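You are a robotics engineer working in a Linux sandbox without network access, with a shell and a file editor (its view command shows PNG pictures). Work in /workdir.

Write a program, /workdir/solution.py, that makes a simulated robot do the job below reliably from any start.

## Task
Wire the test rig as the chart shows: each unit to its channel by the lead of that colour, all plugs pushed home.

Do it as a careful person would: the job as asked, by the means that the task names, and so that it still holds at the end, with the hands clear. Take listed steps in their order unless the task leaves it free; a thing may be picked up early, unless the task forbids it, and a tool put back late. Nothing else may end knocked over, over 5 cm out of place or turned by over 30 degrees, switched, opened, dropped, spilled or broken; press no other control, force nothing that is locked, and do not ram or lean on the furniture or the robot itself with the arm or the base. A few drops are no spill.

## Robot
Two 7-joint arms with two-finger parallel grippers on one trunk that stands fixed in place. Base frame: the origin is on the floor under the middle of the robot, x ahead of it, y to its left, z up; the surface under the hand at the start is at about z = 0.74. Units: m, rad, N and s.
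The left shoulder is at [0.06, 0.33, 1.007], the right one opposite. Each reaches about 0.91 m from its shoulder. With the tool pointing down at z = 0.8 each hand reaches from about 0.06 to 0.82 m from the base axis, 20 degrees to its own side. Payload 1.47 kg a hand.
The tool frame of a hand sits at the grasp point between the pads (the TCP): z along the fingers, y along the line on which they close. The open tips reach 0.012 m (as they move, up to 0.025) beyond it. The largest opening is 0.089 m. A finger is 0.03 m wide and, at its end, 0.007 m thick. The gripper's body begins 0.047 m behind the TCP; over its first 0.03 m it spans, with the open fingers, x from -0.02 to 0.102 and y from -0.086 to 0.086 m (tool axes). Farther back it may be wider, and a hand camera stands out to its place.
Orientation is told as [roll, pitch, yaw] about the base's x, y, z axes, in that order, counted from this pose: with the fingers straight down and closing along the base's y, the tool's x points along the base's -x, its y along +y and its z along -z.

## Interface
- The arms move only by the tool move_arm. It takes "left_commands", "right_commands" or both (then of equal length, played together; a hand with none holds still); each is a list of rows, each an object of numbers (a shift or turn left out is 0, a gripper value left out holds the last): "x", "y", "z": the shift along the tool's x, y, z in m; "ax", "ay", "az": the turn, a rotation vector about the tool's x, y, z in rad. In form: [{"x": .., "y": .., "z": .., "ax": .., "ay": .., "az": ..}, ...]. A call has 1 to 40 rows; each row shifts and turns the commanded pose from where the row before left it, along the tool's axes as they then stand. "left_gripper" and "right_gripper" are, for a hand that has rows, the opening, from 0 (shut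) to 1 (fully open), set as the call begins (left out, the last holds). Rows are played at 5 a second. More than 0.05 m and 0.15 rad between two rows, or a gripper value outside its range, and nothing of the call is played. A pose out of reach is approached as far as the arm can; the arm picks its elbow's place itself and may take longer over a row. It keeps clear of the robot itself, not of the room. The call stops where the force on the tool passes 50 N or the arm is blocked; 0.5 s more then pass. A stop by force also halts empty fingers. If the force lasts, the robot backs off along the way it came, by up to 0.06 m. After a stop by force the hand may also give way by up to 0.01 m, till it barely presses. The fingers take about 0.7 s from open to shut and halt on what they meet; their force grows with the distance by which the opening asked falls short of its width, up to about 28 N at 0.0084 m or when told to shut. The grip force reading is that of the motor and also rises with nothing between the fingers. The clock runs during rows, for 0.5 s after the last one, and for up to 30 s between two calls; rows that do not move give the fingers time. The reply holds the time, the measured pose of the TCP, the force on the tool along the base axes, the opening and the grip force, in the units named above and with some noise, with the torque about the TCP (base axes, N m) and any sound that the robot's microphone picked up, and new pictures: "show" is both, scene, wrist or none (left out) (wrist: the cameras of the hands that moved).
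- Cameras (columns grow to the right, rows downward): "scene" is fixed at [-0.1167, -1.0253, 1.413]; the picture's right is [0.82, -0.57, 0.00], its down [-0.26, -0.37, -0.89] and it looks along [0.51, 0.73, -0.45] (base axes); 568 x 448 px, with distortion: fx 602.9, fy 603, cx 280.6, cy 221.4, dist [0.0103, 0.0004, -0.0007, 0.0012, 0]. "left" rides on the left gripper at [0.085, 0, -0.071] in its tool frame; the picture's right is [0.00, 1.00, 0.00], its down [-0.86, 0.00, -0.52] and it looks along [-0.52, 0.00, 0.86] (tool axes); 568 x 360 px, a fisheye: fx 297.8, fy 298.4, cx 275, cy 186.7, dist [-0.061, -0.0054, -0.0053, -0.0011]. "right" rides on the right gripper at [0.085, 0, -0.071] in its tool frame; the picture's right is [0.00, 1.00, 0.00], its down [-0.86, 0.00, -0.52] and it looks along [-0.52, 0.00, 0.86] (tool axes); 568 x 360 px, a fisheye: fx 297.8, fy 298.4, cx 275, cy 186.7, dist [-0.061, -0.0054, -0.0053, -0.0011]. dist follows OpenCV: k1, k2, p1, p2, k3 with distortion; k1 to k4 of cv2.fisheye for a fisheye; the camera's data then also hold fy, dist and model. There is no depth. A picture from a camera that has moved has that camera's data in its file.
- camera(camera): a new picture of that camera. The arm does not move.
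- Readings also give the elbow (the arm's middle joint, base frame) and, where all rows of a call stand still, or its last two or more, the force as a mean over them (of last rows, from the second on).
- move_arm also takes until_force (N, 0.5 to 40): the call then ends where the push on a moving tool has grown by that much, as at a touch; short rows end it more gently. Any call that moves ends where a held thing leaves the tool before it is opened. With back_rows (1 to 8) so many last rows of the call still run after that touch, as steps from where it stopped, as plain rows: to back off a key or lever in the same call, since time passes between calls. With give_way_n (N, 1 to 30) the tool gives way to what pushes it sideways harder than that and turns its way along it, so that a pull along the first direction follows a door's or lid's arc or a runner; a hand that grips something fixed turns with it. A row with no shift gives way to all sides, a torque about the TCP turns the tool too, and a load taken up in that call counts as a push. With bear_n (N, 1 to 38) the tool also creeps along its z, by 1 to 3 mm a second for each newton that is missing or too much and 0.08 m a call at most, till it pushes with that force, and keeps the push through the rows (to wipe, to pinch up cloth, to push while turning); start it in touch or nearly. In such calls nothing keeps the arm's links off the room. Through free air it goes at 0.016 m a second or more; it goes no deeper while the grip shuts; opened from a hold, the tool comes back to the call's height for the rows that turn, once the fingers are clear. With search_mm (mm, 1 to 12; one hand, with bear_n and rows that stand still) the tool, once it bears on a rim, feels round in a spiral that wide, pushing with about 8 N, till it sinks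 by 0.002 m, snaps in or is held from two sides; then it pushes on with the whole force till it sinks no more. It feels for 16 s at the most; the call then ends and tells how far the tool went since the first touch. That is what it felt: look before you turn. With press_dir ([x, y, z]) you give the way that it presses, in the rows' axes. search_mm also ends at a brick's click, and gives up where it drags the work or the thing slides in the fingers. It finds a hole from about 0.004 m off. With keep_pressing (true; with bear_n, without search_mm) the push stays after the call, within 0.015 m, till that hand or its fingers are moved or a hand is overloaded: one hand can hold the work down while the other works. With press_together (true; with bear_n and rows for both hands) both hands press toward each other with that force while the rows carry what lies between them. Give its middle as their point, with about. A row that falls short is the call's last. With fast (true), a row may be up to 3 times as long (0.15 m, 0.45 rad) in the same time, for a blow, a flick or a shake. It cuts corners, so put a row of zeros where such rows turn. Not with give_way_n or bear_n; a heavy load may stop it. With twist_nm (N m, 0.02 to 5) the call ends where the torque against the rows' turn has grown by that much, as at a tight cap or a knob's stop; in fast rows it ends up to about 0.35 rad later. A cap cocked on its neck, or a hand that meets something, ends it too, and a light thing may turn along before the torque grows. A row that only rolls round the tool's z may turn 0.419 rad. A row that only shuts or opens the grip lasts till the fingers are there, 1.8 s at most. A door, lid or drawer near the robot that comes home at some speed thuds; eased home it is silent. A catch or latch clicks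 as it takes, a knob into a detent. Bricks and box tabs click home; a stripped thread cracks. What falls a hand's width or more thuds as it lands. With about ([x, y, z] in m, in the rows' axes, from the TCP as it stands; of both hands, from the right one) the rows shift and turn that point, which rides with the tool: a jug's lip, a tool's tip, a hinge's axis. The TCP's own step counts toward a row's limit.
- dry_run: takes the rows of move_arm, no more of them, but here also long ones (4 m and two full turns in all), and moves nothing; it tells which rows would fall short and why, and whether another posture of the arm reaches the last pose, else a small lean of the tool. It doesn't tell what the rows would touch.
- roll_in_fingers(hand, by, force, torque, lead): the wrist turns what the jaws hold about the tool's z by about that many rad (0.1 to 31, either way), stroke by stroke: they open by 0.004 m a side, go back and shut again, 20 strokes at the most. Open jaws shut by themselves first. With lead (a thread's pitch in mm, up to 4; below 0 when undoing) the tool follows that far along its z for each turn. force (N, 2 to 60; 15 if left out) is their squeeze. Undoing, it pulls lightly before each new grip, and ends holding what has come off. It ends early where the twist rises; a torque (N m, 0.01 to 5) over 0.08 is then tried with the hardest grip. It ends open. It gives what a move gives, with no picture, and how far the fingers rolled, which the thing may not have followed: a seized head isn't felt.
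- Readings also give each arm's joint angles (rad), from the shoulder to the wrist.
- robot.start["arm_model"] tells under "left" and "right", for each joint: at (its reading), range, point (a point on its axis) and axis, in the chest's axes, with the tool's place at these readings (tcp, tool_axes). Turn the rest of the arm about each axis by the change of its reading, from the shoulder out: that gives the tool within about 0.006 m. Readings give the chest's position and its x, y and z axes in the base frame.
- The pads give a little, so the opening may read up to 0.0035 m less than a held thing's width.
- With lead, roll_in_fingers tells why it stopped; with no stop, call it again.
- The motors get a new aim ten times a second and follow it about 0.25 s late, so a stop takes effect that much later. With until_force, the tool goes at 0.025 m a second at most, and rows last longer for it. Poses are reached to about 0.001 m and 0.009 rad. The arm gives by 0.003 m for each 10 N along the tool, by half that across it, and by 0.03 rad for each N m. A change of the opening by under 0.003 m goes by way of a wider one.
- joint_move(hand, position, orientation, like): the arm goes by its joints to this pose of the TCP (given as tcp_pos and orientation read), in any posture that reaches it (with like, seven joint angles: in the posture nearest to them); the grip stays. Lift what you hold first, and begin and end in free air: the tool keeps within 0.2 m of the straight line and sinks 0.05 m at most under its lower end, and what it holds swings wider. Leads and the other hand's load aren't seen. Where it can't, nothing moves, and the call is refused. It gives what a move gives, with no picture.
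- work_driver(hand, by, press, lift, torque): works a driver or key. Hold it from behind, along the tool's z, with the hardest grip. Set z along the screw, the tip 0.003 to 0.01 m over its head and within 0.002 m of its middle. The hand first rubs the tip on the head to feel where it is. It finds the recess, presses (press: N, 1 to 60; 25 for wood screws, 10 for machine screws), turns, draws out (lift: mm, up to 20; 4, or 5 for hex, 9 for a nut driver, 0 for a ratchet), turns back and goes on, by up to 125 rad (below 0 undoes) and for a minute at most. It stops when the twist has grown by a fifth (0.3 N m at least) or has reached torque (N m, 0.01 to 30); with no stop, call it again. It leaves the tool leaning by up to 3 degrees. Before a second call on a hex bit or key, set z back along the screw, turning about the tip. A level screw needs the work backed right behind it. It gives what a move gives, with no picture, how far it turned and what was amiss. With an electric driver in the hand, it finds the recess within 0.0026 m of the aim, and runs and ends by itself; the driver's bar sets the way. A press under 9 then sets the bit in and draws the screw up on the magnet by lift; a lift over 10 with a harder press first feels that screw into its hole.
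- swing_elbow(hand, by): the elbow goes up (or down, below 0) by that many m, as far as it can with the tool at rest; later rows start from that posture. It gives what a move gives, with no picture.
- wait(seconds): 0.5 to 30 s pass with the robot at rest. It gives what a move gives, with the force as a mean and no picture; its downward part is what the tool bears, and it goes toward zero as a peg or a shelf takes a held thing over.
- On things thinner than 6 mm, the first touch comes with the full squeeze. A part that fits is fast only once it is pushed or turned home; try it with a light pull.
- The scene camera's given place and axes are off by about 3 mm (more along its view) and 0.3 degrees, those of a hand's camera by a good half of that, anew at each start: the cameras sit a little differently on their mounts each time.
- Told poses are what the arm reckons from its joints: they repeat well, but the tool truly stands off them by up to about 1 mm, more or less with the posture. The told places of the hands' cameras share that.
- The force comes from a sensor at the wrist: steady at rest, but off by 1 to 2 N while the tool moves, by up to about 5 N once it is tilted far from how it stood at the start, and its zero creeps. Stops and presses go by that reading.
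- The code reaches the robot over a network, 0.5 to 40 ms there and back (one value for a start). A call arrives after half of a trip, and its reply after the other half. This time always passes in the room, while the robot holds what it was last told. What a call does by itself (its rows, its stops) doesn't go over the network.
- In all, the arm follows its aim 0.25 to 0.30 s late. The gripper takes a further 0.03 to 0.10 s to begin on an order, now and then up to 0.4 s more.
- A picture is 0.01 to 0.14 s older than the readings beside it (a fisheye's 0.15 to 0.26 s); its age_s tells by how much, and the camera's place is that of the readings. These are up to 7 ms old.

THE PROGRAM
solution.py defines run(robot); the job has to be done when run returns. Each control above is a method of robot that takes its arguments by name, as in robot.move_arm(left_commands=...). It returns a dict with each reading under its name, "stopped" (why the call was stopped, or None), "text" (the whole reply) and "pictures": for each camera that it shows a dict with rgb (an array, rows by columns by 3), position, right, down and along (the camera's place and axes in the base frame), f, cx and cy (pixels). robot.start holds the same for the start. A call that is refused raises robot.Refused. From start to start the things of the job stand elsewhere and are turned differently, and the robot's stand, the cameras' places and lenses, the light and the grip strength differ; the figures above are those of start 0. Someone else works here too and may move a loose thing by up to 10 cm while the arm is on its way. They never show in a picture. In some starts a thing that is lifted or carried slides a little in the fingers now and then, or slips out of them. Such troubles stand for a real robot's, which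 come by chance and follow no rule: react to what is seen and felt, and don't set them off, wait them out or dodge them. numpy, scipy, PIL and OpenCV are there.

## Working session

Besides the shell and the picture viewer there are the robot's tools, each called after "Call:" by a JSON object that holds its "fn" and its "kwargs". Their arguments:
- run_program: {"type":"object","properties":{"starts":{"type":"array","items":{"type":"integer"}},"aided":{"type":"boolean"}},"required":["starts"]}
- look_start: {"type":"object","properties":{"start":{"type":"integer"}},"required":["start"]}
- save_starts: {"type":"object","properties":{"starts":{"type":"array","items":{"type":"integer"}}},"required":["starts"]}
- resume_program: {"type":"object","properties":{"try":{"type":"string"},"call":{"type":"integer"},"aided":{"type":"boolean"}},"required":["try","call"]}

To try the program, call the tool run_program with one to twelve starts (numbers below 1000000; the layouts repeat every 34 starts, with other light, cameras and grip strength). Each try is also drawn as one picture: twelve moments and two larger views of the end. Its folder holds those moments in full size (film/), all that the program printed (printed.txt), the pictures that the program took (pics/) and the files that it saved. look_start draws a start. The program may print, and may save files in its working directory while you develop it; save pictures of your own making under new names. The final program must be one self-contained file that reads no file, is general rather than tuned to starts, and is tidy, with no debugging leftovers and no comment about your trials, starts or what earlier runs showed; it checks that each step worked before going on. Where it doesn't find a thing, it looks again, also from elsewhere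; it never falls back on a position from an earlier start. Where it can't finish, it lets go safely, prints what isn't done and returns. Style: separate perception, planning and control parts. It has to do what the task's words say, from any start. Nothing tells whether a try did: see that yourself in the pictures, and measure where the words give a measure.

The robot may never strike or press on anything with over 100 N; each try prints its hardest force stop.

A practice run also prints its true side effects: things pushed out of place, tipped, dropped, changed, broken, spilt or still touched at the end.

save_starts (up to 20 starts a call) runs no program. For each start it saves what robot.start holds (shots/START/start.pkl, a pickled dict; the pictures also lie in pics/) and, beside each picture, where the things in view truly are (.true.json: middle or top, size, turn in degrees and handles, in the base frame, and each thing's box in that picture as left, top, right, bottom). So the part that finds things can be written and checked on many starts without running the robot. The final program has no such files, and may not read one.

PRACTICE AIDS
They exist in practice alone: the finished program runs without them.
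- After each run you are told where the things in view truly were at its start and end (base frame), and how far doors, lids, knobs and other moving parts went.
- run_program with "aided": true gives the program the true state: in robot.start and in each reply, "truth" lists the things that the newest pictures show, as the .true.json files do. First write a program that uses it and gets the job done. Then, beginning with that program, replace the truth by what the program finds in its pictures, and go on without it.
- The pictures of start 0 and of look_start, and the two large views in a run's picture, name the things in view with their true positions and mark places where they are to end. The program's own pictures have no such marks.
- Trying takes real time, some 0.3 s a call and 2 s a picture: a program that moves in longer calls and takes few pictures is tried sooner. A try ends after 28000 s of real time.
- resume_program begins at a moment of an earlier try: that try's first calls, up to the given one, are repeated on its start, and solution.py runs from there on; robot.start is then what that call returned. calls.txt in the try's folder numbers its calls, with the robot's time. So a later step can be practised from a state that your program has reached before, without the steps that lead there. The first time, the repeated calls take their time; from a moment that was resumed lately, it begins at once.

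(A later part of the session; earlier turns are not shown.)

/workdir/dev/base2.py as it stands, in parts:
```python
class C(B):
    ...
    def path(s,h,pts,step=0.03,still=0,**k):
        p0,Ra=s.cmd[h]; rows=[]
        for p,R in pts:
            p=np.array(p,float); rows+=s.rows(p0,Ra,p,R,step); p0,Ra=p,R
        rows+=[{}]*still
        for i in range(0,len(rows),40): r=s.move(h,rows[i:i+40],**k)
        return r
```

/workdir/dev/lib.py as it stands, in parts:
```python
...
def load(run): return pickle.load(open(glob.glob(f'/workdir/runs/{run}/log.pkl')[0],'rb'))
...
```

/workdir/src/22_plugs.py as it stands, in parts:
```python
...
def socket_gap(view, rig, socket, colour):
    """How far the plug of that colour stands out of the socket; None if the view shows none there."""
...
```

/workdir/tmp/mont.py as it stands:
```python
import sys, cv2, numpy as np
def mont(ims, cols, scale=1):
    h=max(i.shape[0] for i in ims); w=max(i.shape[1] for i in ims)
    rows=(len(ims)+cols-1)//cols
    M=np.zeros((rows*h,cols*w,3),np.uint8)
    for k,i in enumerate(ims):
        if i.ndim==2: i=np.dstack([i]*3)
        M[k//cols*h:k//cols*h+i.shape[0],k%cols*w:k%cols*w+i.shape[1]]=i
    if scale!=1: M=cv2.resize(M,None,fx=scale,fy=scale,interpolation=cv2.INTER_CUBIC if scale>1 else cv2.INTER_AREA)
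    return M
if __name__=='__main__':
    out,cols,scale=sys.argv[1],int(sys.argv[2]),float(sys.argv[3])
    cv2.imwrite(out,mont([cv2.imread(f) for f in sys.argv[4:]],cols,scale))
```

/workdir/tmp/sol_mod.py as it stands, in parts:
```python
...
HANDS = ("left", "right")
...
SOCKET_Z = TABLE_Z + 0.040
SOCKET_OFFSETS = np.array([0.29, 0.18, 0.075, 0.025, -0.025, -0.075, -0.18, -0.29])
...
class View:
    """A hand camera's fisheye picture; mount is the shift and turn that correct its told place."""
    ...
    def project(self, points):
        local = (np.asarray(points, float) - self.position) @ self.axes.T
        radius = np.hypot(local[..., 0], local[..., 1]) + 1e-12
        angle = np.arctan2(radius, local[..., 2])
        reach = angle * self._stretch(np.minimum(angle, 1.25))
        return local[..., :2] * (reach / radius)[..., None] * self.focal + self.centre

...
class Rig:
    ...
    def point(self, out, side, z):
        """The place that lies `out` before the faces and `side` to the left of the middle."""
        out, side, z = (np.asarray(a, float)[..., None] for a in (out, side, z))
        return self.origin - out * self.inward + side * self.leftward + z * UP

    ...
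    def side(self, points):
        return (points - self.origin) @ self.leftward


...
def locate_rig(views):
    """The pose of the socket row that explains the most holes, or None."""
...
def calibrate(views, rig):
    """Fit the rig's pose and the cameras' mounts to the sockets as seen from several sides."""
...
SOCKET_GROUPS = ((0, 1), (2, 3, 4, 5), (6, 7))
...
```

Call:
{"fn": "run_program", "kwargs": {"starts": [350480,630991,916059,766621,208175,121597,654766,643200,718596,216120,421697]}}

```text
start 350480: the program ran to its end; ended at 461 s after 294 calls; force stops 0; side effects: none; picture: runs/031_start350480/film.png
truly, at the start (base frame, m): red lead middle [0.238, 0.271, 0.743]; red plug middle [0.365, 0.259, 0.747], turned -114.0 degrees; red plug middle [0.332, 0.186, 0.747], turned -114.0 degrees; blue lead middle [0.301, 0.035, 0.743]; blue plug middle [0.398, 0.117, 0.747], turned -68.0 degrees; blue plug middle [0.428, 0.043, 0.747], turned -68.0 degrees; yellow lead middle [0.309, -0.093, 0.743]; yellow plug middle [0.426, -0.042, 0.747], turned -85.0 degrees; yellow plug middle [0.433, -0.122, 0.747], turned -85.0 degrees; green lead middle [0.324, -0.218, 0.743]; green plug middle [0.451, -0.226, 0.747], turned -112.0 degrees; green plug middle [0.42, -0.3, 0.747], turned -112.0 degrees; wiring chart middle [0.744, 0.093, 0.873], turned -93.0 degrees
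truly, at the end (base frame, m): red lead middle [0.391, -0.067, 0.758]; red plug middle [0.502, 0.035, 0.78], turned -90.0 degrees; red plug middle [0.502, -0.17, 0.78], turned -90.0 degrees; blue lead middle [0.4, 0.064, 0.758]; blue plug middle [0.502, 0.19, 0.78], turned -90.0 degrees; blue plug middle [0.502, -0.065, 0.78], turned -90.0 degrees; yellow lead middle [0.403, -0.147, 0.757]; yellow plug middle [0.502, -0.015, 0.78], turned -90.0 degrees; yellow plug middle [0.502, -0.28, 0.78], turned -90.0 degrees; green lead middle [0.393, 0.193, 0.758]; green plug middle [0.502, 0.3, 0.78], turned -90.0 degrees; green plug middle [0.502, 0.085, 0.78], turned -90.0 degrees; pony middle [0.297, -0.574, 0.787], turned -90.0 degrees; pony middle [0.347, -0.574, 0.787], turned -90.0 degrees; pony middle [0.297, -0.64, 0.787], turned -90.0 degrees; pony middle [0.347, -0.64, 0.787], turned -90.0 degrees
All four leads are wired as the chart shows.

start 630991: the program ran to its end; ended at 458 s after 305 calls; force stops 0; side effects: none; picture: runs/031_start630991/film.png
truly, at the start (base frame, m): red lead middle [0.241, 0.214, 0.743]; red plug middle [0.369, 0.212, 0.747], turned -109.0 degrees; red plug middle [0.342, 0.136, 0.747], turned -109.0 degrees; blue lead middle [0.303, 0.069, 0.743]; blue plug middle [0.43, 0.083, 0.747], turned -102.0 degrees; blue plug middle [0.413, 0.005, 0.747], turned -102.0 degrees; yellow lead middle [0.276, -0.184, 0.743]; yellow plug middle [0.364, -0.093, 0.747], turned -62.0 degrees; yellow plug middle [0.401, -0.163, 0.747], turned -62.0 degrees; green lead middle [0.243, -0.306, 0.743]; green plug middle [0.339, -0.223, 0.747], turned -64.0 degrees; green plug middle [0.369, -0.296, 0.747], turned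 -68.0 degrees
truly, at the end (base frame, m): red lead middle [0.391, -0.117, 0.758]; red plug middle [0.502, -0.015, 0.78], turned -90.0 degrees; red plug middle [0.502, -0.22, 0.78], turned -90.0 degrees; blue lead middle [0.401, 0.013, 0.758]; blue plug middle [0.502, 0.14, 0.78], turned -90.0 degrees; blue plug middle [0.502, -0.115, 0.78], turned -90.0 degrees; yellow lead middle [0.403, -0.198, 0.757]; yellow plug middle [0.502, -0.065, 0.78], turned -90.0 degrees; yellow plug middle [0.502, -0.33, 0.78], turned -90.0 degrees; green lead middle [0.393, 0.142, 0.758]; green plug middle [0.502, 0.25, 0.78], turned -90.0 degrees; green plug middle [0.502, 0.035, 0.78], turned -90.0 degrees; pony middle [0.297, -0.624, 0.787], turned -90.0 degrees; pony middle [0.347, -0.624, 0.787], turned -90.0 degrees; pony middle [0.297, -0.69, 0.787], turned -90.0 degrees; pony middle [0.347, -0.69, 0.787], turned -90.0 degrees
All four leads are wired as the chart shows.

start 916059: the program ran to its end; ended at 439 s after 280 calls; force stops 0; side effects: none; picture: runs/031_start916059/film.png
truly, at the start (base frame, m): red lead middle [0.314, 0.166, 0.743]; red plug middle [0.418, 0.24, 0.747], turned -73.0 degrees; red plug middle [0.441, 0.163, 0.747], turned -73.0 degrees; blue lead middle [0.323, -0.045, 0.743]; blue plug middle [0.416, 0.042, 0.747], turned -65.0 degrees; blue plug middle [0.449, -0.031, 0.747], turned -65.0 degrees; yellow lead middle [0.311, -0.208, 0.743]; yellow plug middle [0.428, -0.157, 0.747], turned -82.0 degrees; yellow plug middle [0.434, -0.233, 0.747], turned -84.0 degrees; green lead middle [0.27, -0.314, 0.744]; green plug middle [0.391, -0.289, 0.748], turned -98.0 degrees; green plug middle [0.387, -0.375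, 0.747], turned -104.0 degrees; pony middle [0.347, -0.674, 0.787], turned -90.0 degrees; pony middle [0.297, -0.674, 0.787], turned -90.0 degrees
truly, at the end (base frame, m): red lead middle [0.391, -0.166, 0.758]; red plug middle [0.502, -0.065, 0.78], turned -90.0 degrees; red plug middle [0.502, -0.27, 0.78], turned -90.0 degrees; blue lead middle [0.401, -0.037, 0.759]; blue plug middle [0.502, 0.09, 0.78], turned -90.0 degrees; blue plug middle [0.502, -0.165, 0.78], turned -90.0 degrees; yellow lead middle [0.403, -0.247, 0.757]; yellow plug middle [0.502, -0.115, 0.78], turned -90.0 degrees; yellow plug middle [0.502, -0.38, 0.78], turned -90.0 degrees; green lead middle [0.393, 0.093, 0.758]; green plug middle [0.502, 0.2, 0.78], turned -90.0 degrees; green plug middle [0.502, -0.015, 0.78], turned -90.0 degrees; pony middle [0.297, -0.674, 0.787], turned -90.0 degrees; pony middle [0.347, -0.674, 0.787], turned -90.0 degrees; pony middle [0.297, -0.74, 0.787], turned -90.0 degrees; pony middle [0.347, -0.74, 0.787], turned -90.0 degrees
All four leads are wired as the chart shows.

start 766621: the program ran to its end; ended at 541 s after 351 calls; force stops 0; side effects: none; picture: runs/031_start766621/film.png
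truly, at the start (base frame, m): red lead middle [0.301, 0.167, 0.743]; red plug middle [0.377, 0.269, 0.747], turned -55.0 degrees; red plug middle [0.422, 0.203, 0.747], turned -57.0 degrees; blue lead middle [0.3, 0.103, 0.745]; blue plug middle [0.42, 0.137, 0.748], turned -95.0 degrees; blue plug middle [0.42, 0.057, 0.747], turned -91.0 degrees; yellow lead middle [0.316, -0.114, 0.744]; yellow plug middle [0.385, -0.005, 0.747], turned -52.0 degrees; yellow plug middle [0.437, -0.073, 0.747], turned -52.0 degrees; green lead middle [0.279, -0.123, 0.743]; green plug middle [0.393, -0.166, 0.747], turned -127.0 degrees; green plug middle [0.35, -0.233, 0.747], turned -129.0 degrees; wiring chart middle [0.763, 0.04, 0.873], turned -86.0 degrees
truly, at the end (base frame, m): red lead middle [0.39, -0.069, 0.759]; red plug middle [0.502, 0.035, 0.78], turned -89.0 degrees; red plug middle [0.502, -0.17, 0.78], turned -91.0 degrees; blue lead middle [0.401, 0.064, 0.758]; blue plug middle [0.502, 0.19, 0.78], turned -90.0 degrees; blue plug middle [0.502, -0.065, 0.78], turned -90.0 degrees; yellow lead middle [0.404, -0.147, 0.756]; yellow plug middle [0.502, -0.015, 0.78], turned -90.0 degrees; yellow plug middle [0.502, -0.28, 0.78], turned -90.0 degrees; green lead middle [0.393, 0.194, 0.758]; green plug middle [0.502, 0.3, 0.78], turned -90.0 degrees; green plug middle [0.502, 0.085, 0.78], turned -90.0 degrees; pony middle [0.297, -0.574, 0.787], turned -90.0 degrees; pony middle [0.347, -0.574, 0.787], turned -90.0 degrees; pony middle [0.297, -0.64, 0.787], turned -90.0 degrees; pony middle [0.347, -0.64, 0.787], turned -90.0 degrees
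All four leads are wired as the chart shows.

start 208175: the program ran to its end; ended at 446 s after 294 calls; force stops 0; side effects: none; picture: runs/031_start208175/film.png
truly, at the start (base frame, m): red lead middle [0.284, 0.315, 0.743]; red plug middle [0.408, 0.287, 0.747], turned -121.0 degrees; red plug middle [0.367, 0.218, 0.747], turned -121.0 degrees; blue lead middle [0.281, 0.024, 0.743]; blue plug middle [0.364, 0.12, 0.747], turned -59.0 degrees; blue plug middle [0.405, 0.051, 0.747], turned -59.0 degrees; yellow lead middle [0.268, -0.092, 0.743]; yellow plug middle [0.381, -0.035, 0.747], turned -82.0 degrees; yellow plug middle [0.393, -0.114, 0.747], turned -82.0 degrees; green lead middle [0.243, -0.247, 0.743]; green plug middle [0.343, -0.169, 0.747], turned -71.0 degrees; green plug middle [0.369, -0.244, 0.747], turned -71.0 degrees; wiring chart middle [0.75, 0.011, 0.873], turned -94.0 degrees
truly, at the end (base frame, m): red lead middle [0.391, -0.067, 0.758]; red plug middle [0.502, 0.035, 0.78], turned -90.0 degrees; red plug middle [0.502, -0.17, 0.78], turned -90.0 degrees; blue lead middle [0.401, 0.063, 0.758]; blue plug middle [0.502, 0.19, 0.78], turned -90.0 degrees; blue plug middle [0.502, -0.065, 0.78], turned -90.0 degrees; yellow lead middle [0.403, -0.147, 0.757]; yellow plug middle [0.502, -0.015, 0.78], turned -90.0 degrees; yellow plug middle [0.502, -0.28, 0.78], turned -90.0 degrees; green lead middle [0.393, 0.193, 0.758]; green plug middle [0.502, 0.3, 0.78], turned -90.0 degrees; green plug middle [0.502, 0.085, 0.78], turned -90.0 degrees; pony middle [0.297, -0.574, 0.787], turned -90.0 degrees; pony middle [0.347, -0.574, 0.787], turned -90.0 degrees; pony middle [0.297, -0.64, 0.787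], turned -90.0 degrees; pony middle [0.347, -0.64, 0.787], turned -90.0 degrees
All four leads are wired as the chart shows.

start 121597: the program ran to its end; ended at 457 s after 299 calls; force stops 0; side effects: none; picture: runs/031_start121597/film.png
truly, at the start (base frame, m): red lead middle [0.315, 0.251, 0.744]; red plug middle [0.413, 0.331, 0.747], turned -68.0 degrees; red plug middle [0.443, 0.257, 0.747], turned -68.0 degrees; blue lead middle [0.293, 0.153, 0.744]; blue plug middle [0.413, 0.175, 0.748], turned -100.0 degrees; blue plug middle [0.412, 0.096, 0.747], turned -99.0 degrees; yellow lead middle [0.253, -0.03, 0.743]; yellow plug middle [0.38, -0.019, 0.747], turned -104.0 degrees; yellow plug middle [0.361, -0.097, 0.747], turned -104.0 degrees; green lead middle [0.234, -0.189, 0.743]; green plug middle [0.354, -0.147, 0.747], turned -89.0 degrees; green plug middle [0.355, -0.227, 0.747], turned -89.0 degrees; wiring chart middle [0.767, -0.086, 0.873], turned -90.0 degrees
truly, at the end (base frame, m): red lead middle [0.427, -0.059, 0.769]; red plug middle [0.502, 0.035, 0.78], turned -90.0 degrees; red plug middle [0.502, -0.17, 0.78], turned -90.0 degrees; blue lead middle [0.403, 0.058, 0.758]; blue plug middle [0.502, 0.19, 0.78], turned -90.0 degrees; blue plug middle [0.502, -0.065, 0.78], turned -90.0 degrees; yellow lead middle [0.403, -0.148, 0.756]; yellow plug middle [0.502, -0.015, 0.78], turned -90.0 degrees; yellow plug middle [0.502, -0.28, 0.78], turned -90.0 degrees; green lead middle [0.393, 0.193, 0.758]; green plug middle [0.502, 0.3, 0.78], turned -90.0 degrees; green plug middle [0.502, 0.085, 0.78], turned -90.0 degrees; pony middle [0.297, -0.574, 0.787], turned -90.0 degrees; pony middle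 [0.347, -0.574, 0.787], turned -90.0 degrees; pony middle [0.297, -0.64, 0.787], turned -90.0 degrees; pony middle [0.347, -0.64, 0.787], turned -90.0 degrees
All four leads are wired as the chart shows.

start 654766: the program ran to its end; ended at 473 s after 316 calls; force stops 0; side effects: none; picture: runs/031_start654766/film.png
truly, at the start (base frame, m): red lead middle [0.286, 0.173, 0.743]; red plug middle [0.385, 0.255, 0.747], turned -70.0 degrees; red plug middle [0.41, 0.179, 0.748], turned -66.0 degrees; blue lead middle [0.309, 0.113, 0.744]; blue plug middle [0.434, 0.132, 0.747], turned -99.0 degrees; blue plug middle [0.421, 0.053, 0.747], turned -99.0 degrees; yellow lead middle [0.253, -0.082, 0.743]; yellow plug middle [0.361, -0.015, 0.747], turned -76.0 degrees; yellow plug middle [0.381, -0.093, 0.747], turned -78.0 degrees; green lead middle [0.238, -0.134, 0.745]; green plug middle [0.358, -0.172, 0.748], turned -126.0 degrees; green plug middle [0.313, -0.239, 0.747], turned -124.0 degrees
truly, at the end (base frame, m): red lead middle [0.393, -0.074, 0.759]; red plug middle [0.502, 0.035, 0.78], turned -90.0 degrees; red plug middle [0.502, -0.17, 0.78], turned -90.0 degrees; blue lead middle [0.401, 0.064, 0.758]; blue plug middle [0.502, 0.19, 0.78], turned -90.0 degrees; blue plug middle [0.502, -0.065, 0.78], turned -90.0 degrees; yellow lead middle [0.403, -0.147, 0.757]; yellow plug middle [0.502, -0.015, 0.78], turned -90.0 degrees; yellow plug middle [0.502, -0.28, 0.78], turned -90.0 degrees; green lead middle [0.393, 0.193, 0.758]; green plug middle [0.502, 0.3, 0.78], turned -90.0 degrees; green plug middle [0.502, 0.085, 0.78], turned -90.0 degrees; pony middle [0.297, -0.574, 0.787], turned -90.0 degrees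; pony middle [0.347, -0.574, 0.787], turned -90.0 degrees; pony middle [0.297, -0.64, 0.787], turned -90.0 degrees; pony middle [0.347, -0.64, 0.787], turned -90.0 degrees
All four leads are wired as the chart shows.

start 643200: the program ran to its end; ended at 464 s after 316 calls; force stops 0; side effects: none; picture: runs/031_start643200/film.png
truly, at the start (base frame, m): red lead middle [0.266, 0.17, 0.743]; red plug middle [0.363, 0.252, 0.747], turned -68.0 degrees; red plug middle [0.393, 0.177, 0.747], turned -68.0 degrees; blue lead middle [0.323, 0.024, 0.743]; blue plug middle [0.418, 0.108, 0.747], turned -67.0 degrees; blue plug middle [0.449, 0.034, 0.747], turned -67.0 degrees; yellow lead middle [0.297, -0.113, 0.743]; yellow plug middle [0.418, -0.076, 0.747], turned -91.0 degrees; yellow plug middle [0.416, -0.156, 0.747], turned -91.0 degrees; green lead middle [0.275, -0.265, 0.743]; green plug middle [0.396, -0.227, 0.747], turned -91.0 degrees; green plug middle [0.395, -0.307, 0.747], turned -91.0 degrees; wiring chart middle [0.744, -0.014, 0.873], turned -94.0 degrees
truly, at the end (base frame, m): red lead middle [0.391, -0.067, 0.758]; red plug middle [0.502, 0.035, 0.78], turned -90.0 degrees; red plug middle [0.502, -0.17, 0.78], turned -90.0 degrees; blue lead middle [0.401, 0.064, 0.758]; blue plug middle [0.502, 0.19, 0.78], turned -90.0 degrees; blue plug middle [0.502, -0.065, 0.78], turned -90.0 degrees; yellow lead middle [0.403, -0.147, 0.757]; yellow plug middle [0.502, -0.015, 0.78], turned -90.0 degrees; yellow plug middle [0.502, -0.28, 0.78], turned -90.0 degrees; green lead middle [0.393, 0.193, 0.758]; green plug middle [0.502, 0.3, 0.78], turned -90.0 degrees; green plug middle [0.502, 0.085, 0.78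], turned -90.0 degrees; pony middle [0.297, -0.574, 0.787], turned -90.0 degrees; pony middle [0.347, -0.574, 0.787], turned -90.0 degrees; pony middle [0.297, -0.64, 0.787], turned -90.0 degrees; pony middle [0.347, -0.64, 0.787], turned -90.0 degrees
All four leads are wired as the chart shows.

start 718596: the program ran to its end; ended at 465 s after 300 calls; force stops 0; side effects: none; picture: runs/031_start718596/film.png
truly, at the start (base frame, m): red lead middle [0.284, 0.226, 0.743]; red plug middle [0.402, 0.273, 0.747], turned -87.0 degrees; red plug middle [0.406, 0.193, 0.747], turned -87.0 degrees; blue lead middle [0.285, 0.05, 0.743]; blue plug middle [0.406, 0.089, 0.747], turned -90.0 degrees; blue plug middle [0.406, 0.009, 0.747], turned -90.0 degrees; yellow lead middle [0.313, -0.184, 0.744]; yellow plug middle [0.414, -0.107, 0.747], turned -71.0 degrees; yellow plug middle [0.44, -0.182, 0.747], turned -71.0 degrees; green lead middle [0.253, -0.22, 0.743]; green plug middle [0.374, -0.259, 0.748], turned -126.0 degrees; green plug middle [0.327, -0.323, 0.747], turned -126.0 degrees
truly, at the end (base frame, m): red lead middle [0.391, -0.117, 0.758]; red plug middle [0.502, -0.015, 0.78], turned -90.0 degrees; red plug middle [0.502, -0.22, 0.78], turned -90.0 degrees; blue lead middle [0.401, 0.013, 0.758]; blue plug middle [0.502, 0.14, 0.78], turned -90.0 degrees; blue plug middle [0.502, -0.115, 0.78], turned -90.0 degrees; yellow lead middle [0.403, -0.197, 0.756]; yellow plug middle [0.502, -0.065, 0.78], turned -90.0 degrees; yellow plug middle [0.502, -0.33, 0.78], turned -90.0 degrees; green lead middle [0.394, 0.145, 0.757]; green plug middle [0.502, 0.25, 0.78], turned -90.0 degrees; green plug middle [0.502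, 0.035, 0.78], turned -90.0 degrees; pony middle [0.297, -0.624, 0.787], turned -90.0 degrees; pony middle [0.347, -0.624, 0.787], turned -90.0 degrees; pony middle [0.297, -0.69, 0.787], turned -90.0 degrees; pony middle [0.347, -0.69, 0.787], turned -90.0 degrees
All four leads are wired as the chart shows.

start 216120: the program ran to its end; ended at 505 s after 311 calls; force stops 0; side effects: none; picture: runs/031_start216120/film.png
truly, at the start (base frame, m): red lead middle [0.358, 0.21, 0.743]; red plug middle [0.485, 0.221, 0.747], turned -103.0 degrees; red plug middle [0.466, 0.143, 0.747], turned -103.0 degrees; blue lead middle [0.357, 0.069, 0.743]; blue plug middle [0.484, 0.069, 0.747], turned -108.0 degrees; blue plug middle [0.459, -0.007, 0.747], turned -108.0 degrees; yellow lead middle [0.377, -0.097, 0.743]; yellow plug middle [0.504, -0.084, 0.747], turned -103.0 degrees; yellow plug middle [0.486, -0.162, 0.747], turned -103.0 degrees; green lead middle [0.379, -0.325, 0.743]; green plug middle [0.486, -0.258, 0.747], turned -76.0 degrees; green plug middle [0.505, -0.336, 0.747], turned -76.0 degrees
truly, at the end (base frame, m): red lead middle [0.491, -0.117, 0.758]; red plug middle [0.602, -0.015, 0.78], turned -90.0 degrees; red plug middle [0.602, -0.22, 0.78], turned -90.0 degrees; blue lead middle [0.501, 0.014, 0.758]; blue plug middle [0.602, 0.14, 0.78], turned -90.0 degrees; blue plug middle [0.602, -0.115, 0.78], turned -90.0 degrees; yellow lead middle [0.503, -0.197, 0.757]; yellow plug middle [0.602, -0.065, 0.78], turned -90.0 degrees; yellow plug middle [0.602, -0.33, 0.78], turned -90.0 degrees; green lead middle [0.493, 0.143, 0.759]; green plug middle [0.602, 0.25, 0.78], turned -90.0 degrees;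 green plug middle [0.602, 0.035, 0.78], turned -90.0 degrees; pony middle [0.397, -0.624, 0.787], turned -90.0 degrees; pony middle [0.447, -0.624, 0.787], turned -90.0 degrees; pony middle [0.397, -0.69, 0.787], turned -90.0 degrees; pony middle [0.447, -0.69, 0.787], turned -90.0 degrees
All four leads are wired as the chart shows.

start 421697: the program ran to its end; ended at 541 s after 347 calls; force stops 0; side effects: none; picture: runs/031_start421697/film.png
truly, at the start (base frame, m): red lead middle [0.327, 0.252, 0.743]; red plug middle [0.446, 0.296, 0.747], turned -88.0 degrees; red plug middle [0.449, 0.216, 0.747], turned -88.0 degrees; blue lead middle [0.312, 0.07, 0.743]; blue plug middle [0.416, 0.143, 0.747], turned -74.0 degrees; blue plug middle [0.439, 0.066, 0.747], turned -74.0 degrees; yellow lead middle [0.363, -0.075, 0.743]; yellow plug middle [0.47, -0.007, 0.747], turned -76.0 degrees; yellow plug middle [0.49, -0.084, 0.747], turned -76.0 degrees; green lead middle [0.313, -0.224, 0.743]; green plug middle [0.405, -0.137, 0.747], turned -65.0 degrees; green plug middle [0.439, -0.209, 0.747], turned -65.0 degrees
truly, at the end (base frame, m): red lead middle [0.441, -0.017, 0.758]; red plug middle [0.552, 0.085, 0.78], turned -90.0 degrees; red plug middle [0.552, -0.12, 0.78], turned -90.0 degrees; blue lead middle [0.451, 0.113, 0.757]; blue plug middle [0.552, 0.24, 0.78], turned -90.0 degrees; blue plug middle [0.552, -0.015, 0.78], turned -90.0 degrees; yellow lead middle [0.453, -0.096, 0.759]; yellow plug middle [0.552, 0.035, 0.78], turned -90.0 degrees; yellow plug middle [0.552, -0.23, 0.78], turned -90.0 degrees; green lead middle [0.444, 0.249, 0.758]; green plug middle [0.552, 0.35, 0.78], turned -90.0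 degrees; green plug middle [0.552, 0.135, 0.78], turned -90.0 degrees; pony middle [0.347, -0.524, 0.787], turned -90.0 degrees; pony middle [0.397, -0.524, 0.787], turned -90.0 degrees; pony middle [0.347, -0.59, 0.787], turned -90.0 degrees; pony middle [0.397, -0.59, 0.787], turned -90.0 degrees
All four leads are wired as the chart shows.
```

Call:
{"fn": "run_program", "kwargs": {"starts": [115346,617043,800159,76755,635588,73204,696423,236265,559869,764839,599202]}}

```text
start 115346: the program ran to its end; ended at 514 s after 329 calls; force stops 0; side effects: none; picture: runs/032_start115346/film.png
truly, at the start (base frame, m): red lead middle [0.269, 0.299, 0.743]; red plug middle [0.394, 0.321, 0.747], turned -99.0 degrees; red plug middle [0.382, 0.242, 0.747], turned -99.0 degrees; blue lead middle [0.246, 0.114, 0.743]; blue plug middle [0.371, 0.137, 0.747], turned -98.0 degrees; blue plug middle [0.36, 0.057, 0.747], turned -98.0 degrees; yellow lead middle [0.323, 0.002, 0.743]; yellow plug middle [0.45, 0.023, 0.747], turned -100.0 degrees; yellow plug middle [0.436, -0.056, 0.747], turned -100.0 degrees; green lead middle [0.29, -0.116, 0.743]; green plug middle [0.416, -0.13, 0.747], turned -115.0 degrees; green plug middle [0.383, -0.203, 0.747], turned -115.0 degrees; wiring chart middle [0.732, 0.011, 0.873], turned -80.0 degrees
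truly, at the end (base frame, m): red lead middle [0.391, -0.017, 0.758]; red plug middle [0.502, 0.085, 0.78], turned -90.0 degrees; red plug middle [0.502, -0.12, 0.78], turned -90.0 degrees; blue lead middle [0.401, 0.112, 0.758]; blue plug middle [0.502, 0.24, 0.78], turned -90.0 degrees; blue plug middle [0.502, -0.015, 0.78], turned -90.0 degrees; yellow lead middle [0.403, -0.097, 0.757]; yellow plug middle [0.502, 0.035, 0.78], turned -90.0 degrees; yellow plug middle [0.502, -0.23, 0.78], turned -90.0 degrees; green lead middle [0.394, 0.253, 0.758]; green plug middle [0.502, 0.35, 0.78], turned -90.0 degrees; green plug middle [0.502, 0.135, 0.78], turned -90.0 degrees; pony middle [0.297, -0.524, 0.787], turned -90.0 degrees; pony middle [0.347, -0.524, 0.787], turned -90.0 degrees; pony middle [0.297, -0.59, 0.787], turned -90.0 degrees; pony middle [0.347, -0.59, 0.787], turned -90.0 degrees
All four leads are wired as the chart shows.

start 617043: the program ran to its end; ended at 570 s after 373 calls; force stops 0; side effects: none; picture: runs/032_start617043/film.png
truly, at the start (base frame, m): red lead middle [0.269, 0.235, 0.743]; red plug middle [0.393, 0.261, 0.747], turned -96.0 degrees; red plug middle [0.384, 0.181, 0.747], turned -96.0 degrees; blue lead middle [0.277, 0.03, 0.743]; blue plug middle [0.356, 0.129, 0.747], turned -57.0 degrees; blue plug middle [0.4, 0.062, 0.747], turned -57.0 degrees; yellow lead middle [0.339, -0.114, 0.744]; yellow plug middle [0.413, -0.01, 0.747], turned -53.0 degrees; yellow plug middle [0.46, -0.074, 0.747], turned -54.0 degrees; green lead middle [0.304, -0.17, 0.743]; green plug middle [0.43, -0.154, 0.748], turned -101.0 degrees; green plug middle [0.415, -0.233, 0.747], turned -101.0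 degrees
truly, at the end (base frame, m): red lead middle [0.391, -0.066, 0.758]; red plug middle [0.502, 0.035, 0.78], turned -90.0 degrees; red plug middle [0.502, -0.17, 0.78], turned -90.0 degrees; blue lead middle [0.401, 0.064, 0.758]; blue plug middle [0.502, 0.19, 0.78], turned -90.0 degrees; blue plug middle [0.502, -0.065, 0.78], turned -90.0 degrees; yellow lead middle [0.403, -0.148, 0.756]; yellow plug middle [0.502, -0.015, 0.78], turned -90.0 degrees; yellow plug middle [0.502, -0.28, 0.78], turned -90.0 degrees; green lead middle [0.394, 0.197, 0.758]; green plug middle [0.502, 0.3, 0.78], turned -90.0 degrees; green plug middle [0.502, 0.085, 0.78], turned -90.0 degrees; pony middle [0.297, -0.574, 0.787], turned -90.0 degrees; pony middle [0.347, -0.574, 0.787], turned -90.0 degrees; pony middle [0.297, -0.64, 0.787], turned -90.0 degrees; pony middle [0.347, -0.64, 0.787], turned -90.0 degrees
All four leads are wired as the chart shows.

start 800159: the program ran to its end; ended at 492 s after 322 calls; force stops 0; side effects: none; picture: runs/032_start800159/film.png
truly, at the start (base frame, m): red lead middle [0.296, 0.157, 0.743]; red plug middle [0.387, 0.247, 0.747], turned -63.0 degrees; red plug middle [0.422, 0.175, 0.747], turned -64.0 degrees; blue lead middle [0.249, 0.072, 0.744]; blue plug middle [0.375, 0.092, 0.748], turned -98.0 degrees; blue plug middle [0.361, 0.011, 0.747], turned -102.0 degrees; yellow lead middle [0.259, -0.097, 0.743]; yellow plug middle [0.37, -0.034, 0.747], turned -79.0 degrees; yellow plug middle [0.385, -0.113, 0.747], turned -79.0 degrees; green lead middle [0.289, -0.219, 0.743]; green plug middle [0.415, -0.212, 0.747], turned -105.0 degrees; green plug middle [0.394, -0.289, 0.747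], turned -105.0 degrees
truly, at the end (base frame, m): red lead middle [0.391, -0.067, 0.758]; red plug middle [0.502, 0.035, 0.78], turned -90.0 degrees; red plug middle [0.502, -0.17, 0.78], turned -90.0 degrees; blue lead middle [0.401, 0.062, 0.758]; blue plug middle [0.502, 0.19, 0.78], turned -90.0 degrees; blue plug middle [0.502, -0.065, 0.78], turned -90.0 degrees; yellow lead middle [0.403, -0.147, 0.757]; yellow plug middle [0.502, -0.015, 0.78], turned -90.0 degrees; yellow plug middle [0.502, -0.28, 0.78], turned -90.0 degrees; green lead middle [0.393, 0.193, 0.757]; green plug middle [0.502, 0.3, 0.78], turned -90.0 degrees; green plug middle [0.502, 0.085, 0.78], turned -90.0 degrees; pony middle [0.297, -0.574, 0.787], turned -90.0 degrees; pony middle [0.347, -0.574, 0.787], turned -90.0 degrees; pony middle [0.297, -0.64, 0.787], turned -90.0 degrees; pony middle [0.347, -0.64, 0.787], turned -90.0 degrees
All four leads are wired as the chart shows.

start 76755: the program ran to its end; ended at 437 s after 295 calls; force stops 0; side effects: none; picture: runs/032_start76755/film.png
truly, at the start (base frame, m): red lead middle [0.286, 0.28, 0.743]; red plug middle [0.411, 0.304, 0.747], turned -97.0 degrees; red plug middle [0.401, 0.225, 0.747], turned -97.0 degrees; blue lead middle [0.285, 0.141, 0.743]; blue plug middle [0.407, 0.175, 0.747], turned -93.0 degrees; blue plug middle [0.403, 0.095, 0.747], turned -93.0 degrees; yellow lead middle [0.287, -0.078, 0.743]; yellow plug middle [0.411, -0.047, 0.747], turned -94.0 degrees; yellow plug middle [0.405, -0.127, 0.747], turned -94.0 degrees; green lead middle [0.322, -0.279, 0.743]; green plug middle [0.41, -0.188, 0.747], turned -63.0 degrees; green plug middle [0.447,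 -0.259, 0.747], turned -63.0 degrees; wiring chart middle [0.756, 0.131, 0.873], turned -92.0 degrees
truly, at the end (base frame, m): red lead middle [0.391, -0.067, 0.758]; red plug middle [0.502, 0.035, 0.78], turned -90.0 degrees; red plug middle [0.502, -0.17, 0.78], turned -90.0 degrees; blue lead middle [0.401, 0.063, 0.758]; blue plug middle [0.502, 0.19, 0.78], turned -90.0 degrees; blue plug middle [0.502, -0.065, 0.78], turned -90.0 degrees; yellow lead middle [0.403, -0.147, 0.757]; yellow plug middle [0.502, -0.015, 0.78], turned -90.0 degrees; yellow plug middle [0.502, -0.28, 0.78], turned -90.0 degrees; green lead middle [0.393, 0.194, 0.758]; green plug middle [0.502, 0.3, 0.78], turned -90.0 degrees; green plug middle [0.502, 0.085, 0.78], turned -90.0 degrees; pony middle [0.297, -0.574, 0.787], turned -90.0 degrees; pony middle [0.347, -0.574, 0.787], turned -90.0 degrees; pony middle [0.297, -0.64, 0.787], turned -90.0 degrees; pony middle [0.347, -0.64, 0.787], turned -90.0 degrees
All four leads are wired as the chart shows.

start 635588: the program ran to its end; ended at 476 s after 313 calls; force stops 0; side effects: none; picture: runs/032_start635588/film.png
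truly, at the start (base frame, m): red lead middle [0.337, 0.267, 0.743]; red plug middle [0.464, 0.27, 0.747], turned -107.0 degrees; red plug middle [0.441, 0.194, 0.747], turned -107.0 degrees; blue lead middle [0.323, 0.094, 0.743]; blue plug middle [0.445, 0.129, 0.747], turned -92.0 degrees; blue plug middle [0.442, 0.049, 0.747], turned -92.0 degrees; yellow lead middle [0.311, -0.031, 0.743]; yellow plug middle [0.435, -0.002, 0.747], turned -95.0 degrees; yellow plug middle [0.428, -0.081, 0.747], turned -95.0 degrees; green lead middle [0.316, -0.273, 0.743]; green plug middle [0.431, -0.219, 0.747], turned -83.0 degrees; green plug middle [0.44, -0.299, 0.747], turned -83.0 degrees
truly, at the end (base frame, m): red lead middle [0.441, -0.067, 0.758]; red plug middle [0.552, 0.035, 0.78], turned -90.0 degrees; red plug middle [0.552, -0.17, 0.78], turned -90.0 degrees; blue lead middle [0.451, 0.064, 0.758]; blue plug middle [0.552, 0.19, 0.78], turned -90.0 degrees; blue plug middle [0.552, -0.065, 0.78], turned -90.0 degrees; yellow lead middle [0.453, -0.147, 0.757]; yellow plug middle [0.552, -0.015, 0.78], turned -90.0 degrees; yellow plug middle [0.552, -0.28, 0.78], turned -90.0 degrees; green lead middle [0.443, 0.193, 0.758]; green plug middle [0.552, 0.3, 0.78], turned -90.0 degrees; green plug middle [0.552, 0.085, 0.78], turned -90.0 degrees; pony middle [0.347, -0.574, 0.787], turned -90.0 degrees; pony middle [0.397, -0.574, 0.787], turned -90.0 degrees; pony middle [0.347, -0.64, 0.787], turned -90.0 degrees; pony middle [0.397, -0.64, 0.787], turned -90.0 degrees
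All four leads are wired as the chart shows.

start 73204: the program ran to its end; ended at 498 s after 325 calls; force stops 0; side effects: none; picture: runs/032_start73204/film.png
truly, at the start (base frame, m): red lead middle [0.323, 0.265, 0.743]; red plug middle [0.431, 0.331, 0.747], turned -77.0 degrees; red plug middle [0.449, 0.253, 0.747], turned -77.0 degrees; blue lead middle [0.292, 0.104, 0.743]; blue plug middle [0.417, 0.125, 0.747], turned -99.0 degrees; blue plug middle [0.405, 0.046, 0.747], turned -99.0 degrees; yellow lead middle [0.254, 0.044, 0.744]; yellow plug middle [0.375, 0.084, 0.747], turned -90.0 degrees; yellow plug middle [0.375, 0.004, 0.747], turned -90.0 degrees; green lead middle [0.265, -0.226, 0.743]; green plug middle [0.388, -0.196, 0.747], turned -95.0 degrees; green plug middle [0.382, -0.276, 0.747], turned -95.0 degrees
truly, at the end (base frame, m): red lead middle [0.391, -0.066, 0.758]; red plug middle [0.502, 0.035, 0.78], turned -90.0 degrees; red plug middle [0.502, -0.17, 0.78], turned -90.0 degrees; blue lead middle [0.401, 0.064, 0.758]; blue plug middle [0.502, 0.19, 0.78], turned -90.0 degrees; blue plug middle [0.502, -0.065, 0.78], turned -90.0 degrees; yellow lead middle [0.404, -0.15, 0.756]; yellow plug middle [0.502, -0.015, 0.78], turned -90.0 degrees; yellow plug middle [0.502, -0.28, 0.78], turned -90.0 degrees; green lead middle [0.393, 0.193, 0.758]; green plug middle [0.502, 0.3, 0.78], turned -90.0 degrees; green plug middle [0.502, 0.085, 0.78], turned -90.0 degrees; pony middle [0.297, -0.574, 0.787], turned -90.0 degrees; pony middle [0.347, -0.574, 0.787], turned -90.0 degrees; pony middle [0.297, -0.64, 0.787], turned -90.0 degrees; pony middle [0.347, -0.64, 0.787], turned -90.0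 degrees
All four leads are wired as the chart shows.

start 696423: the program ran to its end; ended at 536 s after 340 calls; force stops 0; side effects: none; picture: runs/032_start696423/film.png
truly, at the start (base frame, m): red lead middle [0.361, 0.313, 0.743]; red plug middle [0.488, 0.303, 0.747], turned -113.0 degrees; red plug middle [0.457, 0.23, 0.747], turned -113.0 degrees; blue lead middle [0.342, 0.126, 0.743]; blue plug middle [0.469, 0.136, 0.747], turned -104.0 degrees; blue plug middle [0.449, 0.058, 0.747], turned -104.0 degrees; yellow lead middle [0.338, -0.072, 0.743]; yellow plug middle [0.456, -0.026, 0.747], turned -87.0 degrees; yellow plug middle [0.46, -0.105, 0.747], turned -87.0 degrees; green lead middle [0.342, -0.219, 0.743]; green plug middle [0.457, -0.166, 0.747], turned -84.0 degrees; green plug middle [0.465, -0.246, 0.747], turned -84.0 degrees
truly, at the end (base frame, m): red lead middle [0.44, -0.017, 0.758]; red plug middle [0.552, 0.085, 0.78], turned -90.0 degrees; red plug middle [0.552, -0.12, 0.78], turned -90.0 degrees; blue lead middle [0.451, 0.113, 0.757]; blue plug middle [0.552, 0.24, 0.78], turned -90.0 degrees; blue plug middle [0.552, -0.015, 0.78], turned -90.0 degrees; yellow lead middle [0.453, -0.096, 0.758]; yellow plug middle [0.552, 0.035, 0.78], turned -90.0 degrees; yellow plug middle [0.552, -0.23, 0.78], turned -90.0 degrees; green lead middle [0.443, 0.243, 0.758]; green plug middle [0.552, 0.35, 0.78], turned -90.0 degrees; green plug middle [0.552, 0.135, 0.78], turned -90.0 degrees; pony middle [0.347, -0.524, 0.787], turned -90.0 degrees; pony middle [0.397, -0.524, 0.787], turned -90.0 degrees; pony middle [0.347, -0.59, 0.787], turned -90.0 degrees; pony middle [0.397, -0.59, 0.787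], turned -90.0 degrees
All four leads are wired as the chart shows.

start 236265: the program ran to its end; ended at 488 s after 315 calls; force stops 0; side effects: none; picture: runs/032_start236265/film.png
truly, at the start (base frame, m): red lead middle [0.309, 0.275, 0.743]; red plug middle [0.436, 0.263, 0.747], turned -114.0 degrees; red plug middle [0.404, 0.19, 0.747], turned -114.0 degrees; blue lead middle [0.285, -0.078, 0.743]; blue plug middle [0.409, -0.044, 0.747], turned -95.0 degrees; blue plug middle [0.402, -0.124, 0.747], turned -95.0 degrees; yellow lead middle [0.297, -0.138, 0.744]; yellow plug middle [0.415, -0.088, 0.747], turned -86.0 degrees; yellow plug middle [0.419, -0.167, 0.747], turned -87.0 degrees; green lead middle [0.259, -0.326, 0.743]; green plug middle [0.368, -0.26, 0.747], turned -77.0 degrees; green plug middle [0.386, -0.338, 0.747], turned -77.0 degrees; pony middle [0.347, -0.624, 0.787], turned -90.0 degrees; pony middle [0.297, -0.624, 0.787], turned -90.0 degrees; wiring chart middle [0.754, -0.03, 0.873], turned -95.0 degrees
truly, at the end (base frame, m): red lead middle [0.391, -0.117, 0.758]; red plug middle [0.502, -0.015, 0.78], turned -90.0 degrees; red plug middle [0.502, -0.22, 0.78], turned -90.0 degrees; blue lead middle [0.401, 0.013, 0.757]; blue plug middle [0.502, 0.14, 0.78], turned -90.0 degrees; blue plug middle [0.502, -0.115, 0.78], turned -90.0 degrees; yellow lead middle [0.403, -0.196, 0.758]; yellow plug middle [0.502, -0.065, 0.78], turned -90.0 degrees; yellow plug middle [0.502, -0.33, 0.78], turned -90.0 degrees; green lead middle [0.393, 0.143, 0.758]; green plug middle [0.502, 0.25, 0.78], turned -90.0 degrees; green plug middle [0.502, 0.035, 0.78], turned -90.0 degrees; pony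 middle [0.297, -0.624, 0.787], turned -90.0 degrees; pony middle [0.347, -0.624, 0.787], turned -90.0 degrees; pony middle [0.297, -0.69, 0.787], turned -90.0 degrees; pony middle [0.347, -0.69, 0.787], turned -90.0 degrees
All four leads are wired as the chart shows.

start 559869: the program ran to its end; ended at 438 s after 292 calls; force stops 0; side effects: none; picture: runs/032_start559869/film.png
truly, at the start (base frame, m): red lead middle [0.395, 0.229, 0.743]; red plug middle [0.517, 0.263, 0.747], turned -93.0 degrees; red plug middle [0.513, 0.183, 0.747], turned -93.0 degrees; blue lead middle [0.366, 0.073, 0.743]; blue plug middle [0.491, 0.097, 0.747], turned -97.0 degrees; blue plug middle [0.481, 0.018, 0.747], turned -97.0 degrees; yellow lead middle [0.405, -0.096, 0.743]; yellow plug middle [0.526, -0.059, 0.747], turned -91.0 degrees; yellow plug middle [0.525, -0.139, 0.747], turned -91.0 degrees; green lead middle [0.372, -0.226, 0.743]; green plug middle [0.498, -0.243, 0.747], turned -116.0 degrees; green plug middle [0.462, -0.315, 0.747], turned -116.0 degrees
truly, at the end (base frame, m): red lead middle [0.491, -0.117, 0.758]; red plug middle [0.602, -0.015, 0.78], turned -90.0 degrees; red plug middle [0.602, -0.22, 0.78], turned -90.0 degrees; blue lead middle [0.501, 0.014, 0.758]; blue plug middle [0.602, 0.14, 0.78], turned -90.0 degrees; blue plug middle [0.602, -0.115, 0.78], turned -90.0 degrees; yellow lead middle [0.503, -0.197, 0.757]; yellow plug middle [0.602, -0.065, 0.78], turned -90.0 degrees; yellow plug middle [0.602, -0.33, 0.78], turned -90.0 degrees; green lead middle [0.493, 0.143, 0.758]; green plug middle [0.602, 0.25, 0.78], turned -90.0 degrees; green plug middle [0.602, 0.035, 0.78], turned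 -90.0 degrees; pony middle [0.397, -0.624, 0.787], turned -90.0 degrees; pony middle [0.447, -0.624, 0.787], turned -90.0 degrees; pony middle [0.397, -0.69, 0.787], turned -90.0 degrees; pony middle [0.447, -0.69, 0.787], turned -90.0 degrees
All four leads are wired as the chart shows.

start 764839: the program ran to its end; ended at 493 s after 322 calls; force stops 0; side effects: none; picture: runs/032_start764839/film.png
truly, at the start (base frame, m): red lead middle [0.314, 0.349, 0.743]; red plug middle [0.441, 0.337, 0.747], turned -113.0 degrees; red plug middle [0.409, 0.264, 0.747], turned -113.0 degrees; blue lead middle [0.29, 0.096, 0.743]; blue plug middle [0.412, 0.13, 0.747], turned -93.0 degrees; blue plug middle [0.408, 0.05, 0.747], turned -94.0 degrees; yellow lead middle [0.298, 0.039, 0.744]; yellow plug middle [0.415, 0.091, 0.747], turned -84.0 degrees; yellow plug middle [0.421, 0.011, 0.747], turned -85.0 degrees; green lead middle [0.315, -0.159, 0.743]; green plug middle [0.434, -0.203, 0.747], turned -129.0 degrees; green plug middle [0.384, -0.266, 0.747], turned -129.0 degrees; wiring chart middle [0.762, -0.035, 0.873], turned -92.0 degrees
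truly, at the end (base frame, m): red lead middle [0.391, -0.067, 0.758]; red plug middle [0.502, 0.035, 0.78], turned -90.0 degrees; red plug middle [0.502, -0.17, 0.78], turned -90.0 degrees; blue lead middle [0.401, 0.064, 0.758]; blue plug middle [0.502, 0.19, 0.78], turned -90.0 degrees; blue plug middle [0.502, -0.065, 0.78], turned -90.0 degrees; yellow lead middle [0.404, -0.151, 0.756]; yellow plug middle [0.501, -0.015, 0.78], turned -90.0 degrees; yellow plug middle [0.502, -0.28, 0.78], turned -90.0 degrees; green lead middle [0.393, 0.193, 0.758]; green plug middle [0.502, 0.3, 0.78], turned -90.0 degrees; green plug middle [0.502, 0.085, 0.78], turned -90.0 degrees; pony middle [0.297, -0.574, 0.787], turned -90.0 degrees; pony middle [0.347, -0.574, 0.787], turned -90.0 degrees; pony middle [0.297, -0.64, 0.787], turned -90.0 degrees; pony middle [0.347, -0.64, 0.787], turned -90.0 degrees
All four leads are wired as the chart shows.

start 599202: the program ran to its end; ended at 529 s after 344 calls; force stops 0; side effects: none; picture: runs/032_start599202/film.png
truly, at the start (base frame, m): red lead middle [0.272, 0.324, 0.743]; red plug middle [0.398, 0.308, 0.747], turned -115.0 degrees; red plug middle [0.364, 0.236, 0.747], turned -115.0 degrees; blue lead middle [0.322, 0.101, 0.743]; blue plug middle [0.432, 0.164, 0.747], turned -79.0 degrees; blue plug middle [0.448, 0.085, 0.747], turned -79.0 degrees; yellow lead middle [0.308, -0.048, 0.743]; yellow plug middle [0.414, 0.023, 0.747], turned -75.0 degrees; yellow plug middle [0.435, -0.054, 0.747], turned -75.0 degrees; green lead middle [0.273, -0.215, 0.743]; green plug middle [0.363, -0.126, 0.747], turned -64.0 degrees; green plug middle [0.399, -0.197, 0.747], turned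 -64.0 degrees; wiring chart middle [0.744, 0.013, 0.873], turned -94.0 degrees
truly, at the end (base frame, m): red lead middle [0.391, -0.017, 0.758]; red plug middle [0.502, 0.085, 0.78], turned -90.0 degrees; red plug middle [0.502, -0.12, 0.78], turned -90.0 degrees; blue lead middle [0.401, 0.113, 0.758]; blue plug middle [0.502, 0.24, 0.78], turned -90.0 degrees; blue plug middle [0.502, -0.015, 0.78], turned -90.0 degrees; yellow lead middle [0.403, -0.097, 0.757]; yellow plug middle [0.502, 0.035, 0.78], turned -90.0 degrees; yellow plug middle [0.502, -0.23, 0.78], turned -90.0 degrees; green lead middle [0.394, 0.253, 0.759]; green plug middle [0.502, 0.35, 0.78], turned -90.0 degrees; green plug middle [0.502, 0.135, 0.78], turned -90.0 degrees; pony middle [0.297, -0.524, 0.787], turned -90.0 degrees; pony middle [0.347, -0.524, 0.787], turned -90.0 degrees; pony middle [0.297, -0.59, 0.787], turned -90.0 degrees; pony middle [0.347, -0.59, 0.787], turned -90.0 degrees
All four leads are wired as the chart shows.
```

```bash
cd /workdir; ls runs/032_start764839 runs/032_start764839/film; ls runs/032_start764839/pics | tail -12; cat runs/032_start764839/pics/$(ls runs/032_start764839/pics | grep json | tail -1); echo; sed -n 1,3p runs/032_start764839/calls.txt | cut -c1-400; grep -c . runs/032_start764839/calls.txt; grep -i -c snap runs/032_start764839/calls.txt
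python3 - <<'E'
import sys; sys.path.insert(0,'/workdir/dev')
from lib import *
import collections
C=collections.Counter()
for f in sorted(glob.glob('/workdir/runs/02[789]_*/log.pkl')):
    d=pickle.load(open(f,'rb')); seen={}
    for n,k,r,st in d['log']:
        if n=='camera' and 'faults_at' in st:
            for t in r.get('truth',[]):
                if 'plug' in t['name']: seen[round(t['centre'][1],2)]=t; 
    for t in seen.values(): C[round(t['centre'][0]%0.05,4)]+=1
    for t in seen.values():
        if abs(t['yaw']+90)>5: print(f.split('/')[-2],{k:v for k,v in t.items() if k not in('box','size')})
print(sorted(C.items()))
E
```

```text
runs/032_start764839:
calls.txt
film
film.png
pics
printed.txt
solution.py

runs/032_start764839/film:
00_0s.png
01_24s.png
02_55s.png
03_82s.png
04_108s.png
05_137s.png
06_165s.png
07_211s.png
08_265s.png
09_329s.png
10_409s.png
11_493s.png
330_right.json
330_right.png
332_right.json
332_right.png
336_right.json
336_right.png
354_right.json
354_right.png
359_left.json
359_left.png
361_left.json
361_left.png
{"position": [0.4068, 0.2446, 0.9954], "right": [-0.0026, 1.0, 0.0001], "down": [0.9405, 0.0024, 0.3396], "along": [0.3396, 0.001, -0.9405], "f": 297.8, "cx": 275.0, "cy": 186.7, "fy": 298.4, "dist": [-0.061, -0.0054, -0.0053, -0.0011], "model": "fisheye", "age_s": 0.204}
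1 1.7 s joint_move
2 4.1 s joint_move
3 7.0 s move_arm
322
0
027_start2051 {'name': 'green plug', 'centre': [0.502, 0.085, 0.78], 'yaw': 90.0, 'tilt': 90, 'foot_top_z': [0.772, 0.788]}
027_start2051 {'name': 'green plug', 'centre': [0.502, 0.3, 0.78], 'yaw': 140.0, 'tilt': 91, 'foot_top_z': [0.772, 0.788]}
028_start2140 {'name': 'red plug', 'centre': [0.552, 0.085, 0.78], 'yaw': -9.0, 'tilt': 89, 'foot_top_z': [0.772, 0.788]}
029_start2063 {'name': 'green plug', 'centre': [0.502, 0.085, 0.78], 'yaw': 90.0, 'tilt': 90, 'foot_top_z': [0.772, 0.788]}
029_start2063 {'name': 'green plug', 'centre': [0.502, 0.3, 0.78], 'yaw': 164.0, 'tilt': 91, 'foot_top_z': [0.772, 0.788]}
[(0.002, 192)]
```

```bash
cd /workdir; cat > tmp/endcheck.py <<'E'
import sys; sys.path.insert(0,'/workdir/dev')
from lib import *
def views(run):
    out=[]
    for f in sorted(glob.glob(f'/workdir/runs/{run}/pics/*.json')):
        h=f.split('_')[-1][:-5]
        if h in HANDS:
            p=json.load(open(f)); p['rgb']=cv2.imread(f[:-4]+'png')[...,::-1].copy(); out.append(View(p,h))
    return out
W={0:'green',2:'green',1:'blue',5:'blue',3:'red',6:'red',4:'yellow',7:'yellow'}
ims=[]
for run in sys.argv[1:]:
    V=views(run); rig=locate_rig(V[:10]); rig,m=calibrate(V[:10],rig)
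    for v in V[-3:]:
        v=View(v.picture,v.hand,m[v.hand]); s=rig.side(v.position)
        g=min(SOCKET_GROUPS,key=lambda g:abs(SOCKET_OFFSETS[list(g)].mean()-s))
        print(run,{k:round(1000*socket_gap(v,rig,k,W[k]),2) for k in g})
        if len(g)==4:
            c=v.project(rig.point(0.02,0,SOCKET_Z)).astype(int)
            ims.append(cv2.resize(v.rgb[c[1]-70:c[1]+70,c[0]-140:c[0]+140,::-1],None,fx=2.6,fy=2.6,interpolation=cv2.INTER_CUBIC))
cv2.imwrite('/workdir/tmp/a.png',mont(ims,2))
E
python3 tmp/endcheck.py 032_start764839 030_start609210 | sed 's/np.float64//g'
```

```text
032_start764839 {6: (0.55), 7: (0.53)}
032_start764839 {2: (0.34), 3: (0.03), 4: (0.5), 5: (0.07)}
032_start764839 {0: (0.39), 1: (0.16)}
030_start609210 {0: (0.1), 1: (0.31)}
030_start609210 {2: (0.55), 3: (0.31), 4: (0.45), 5: (0.4)}
030_start609210 {6: (0.61), 7: (0.67)}
```

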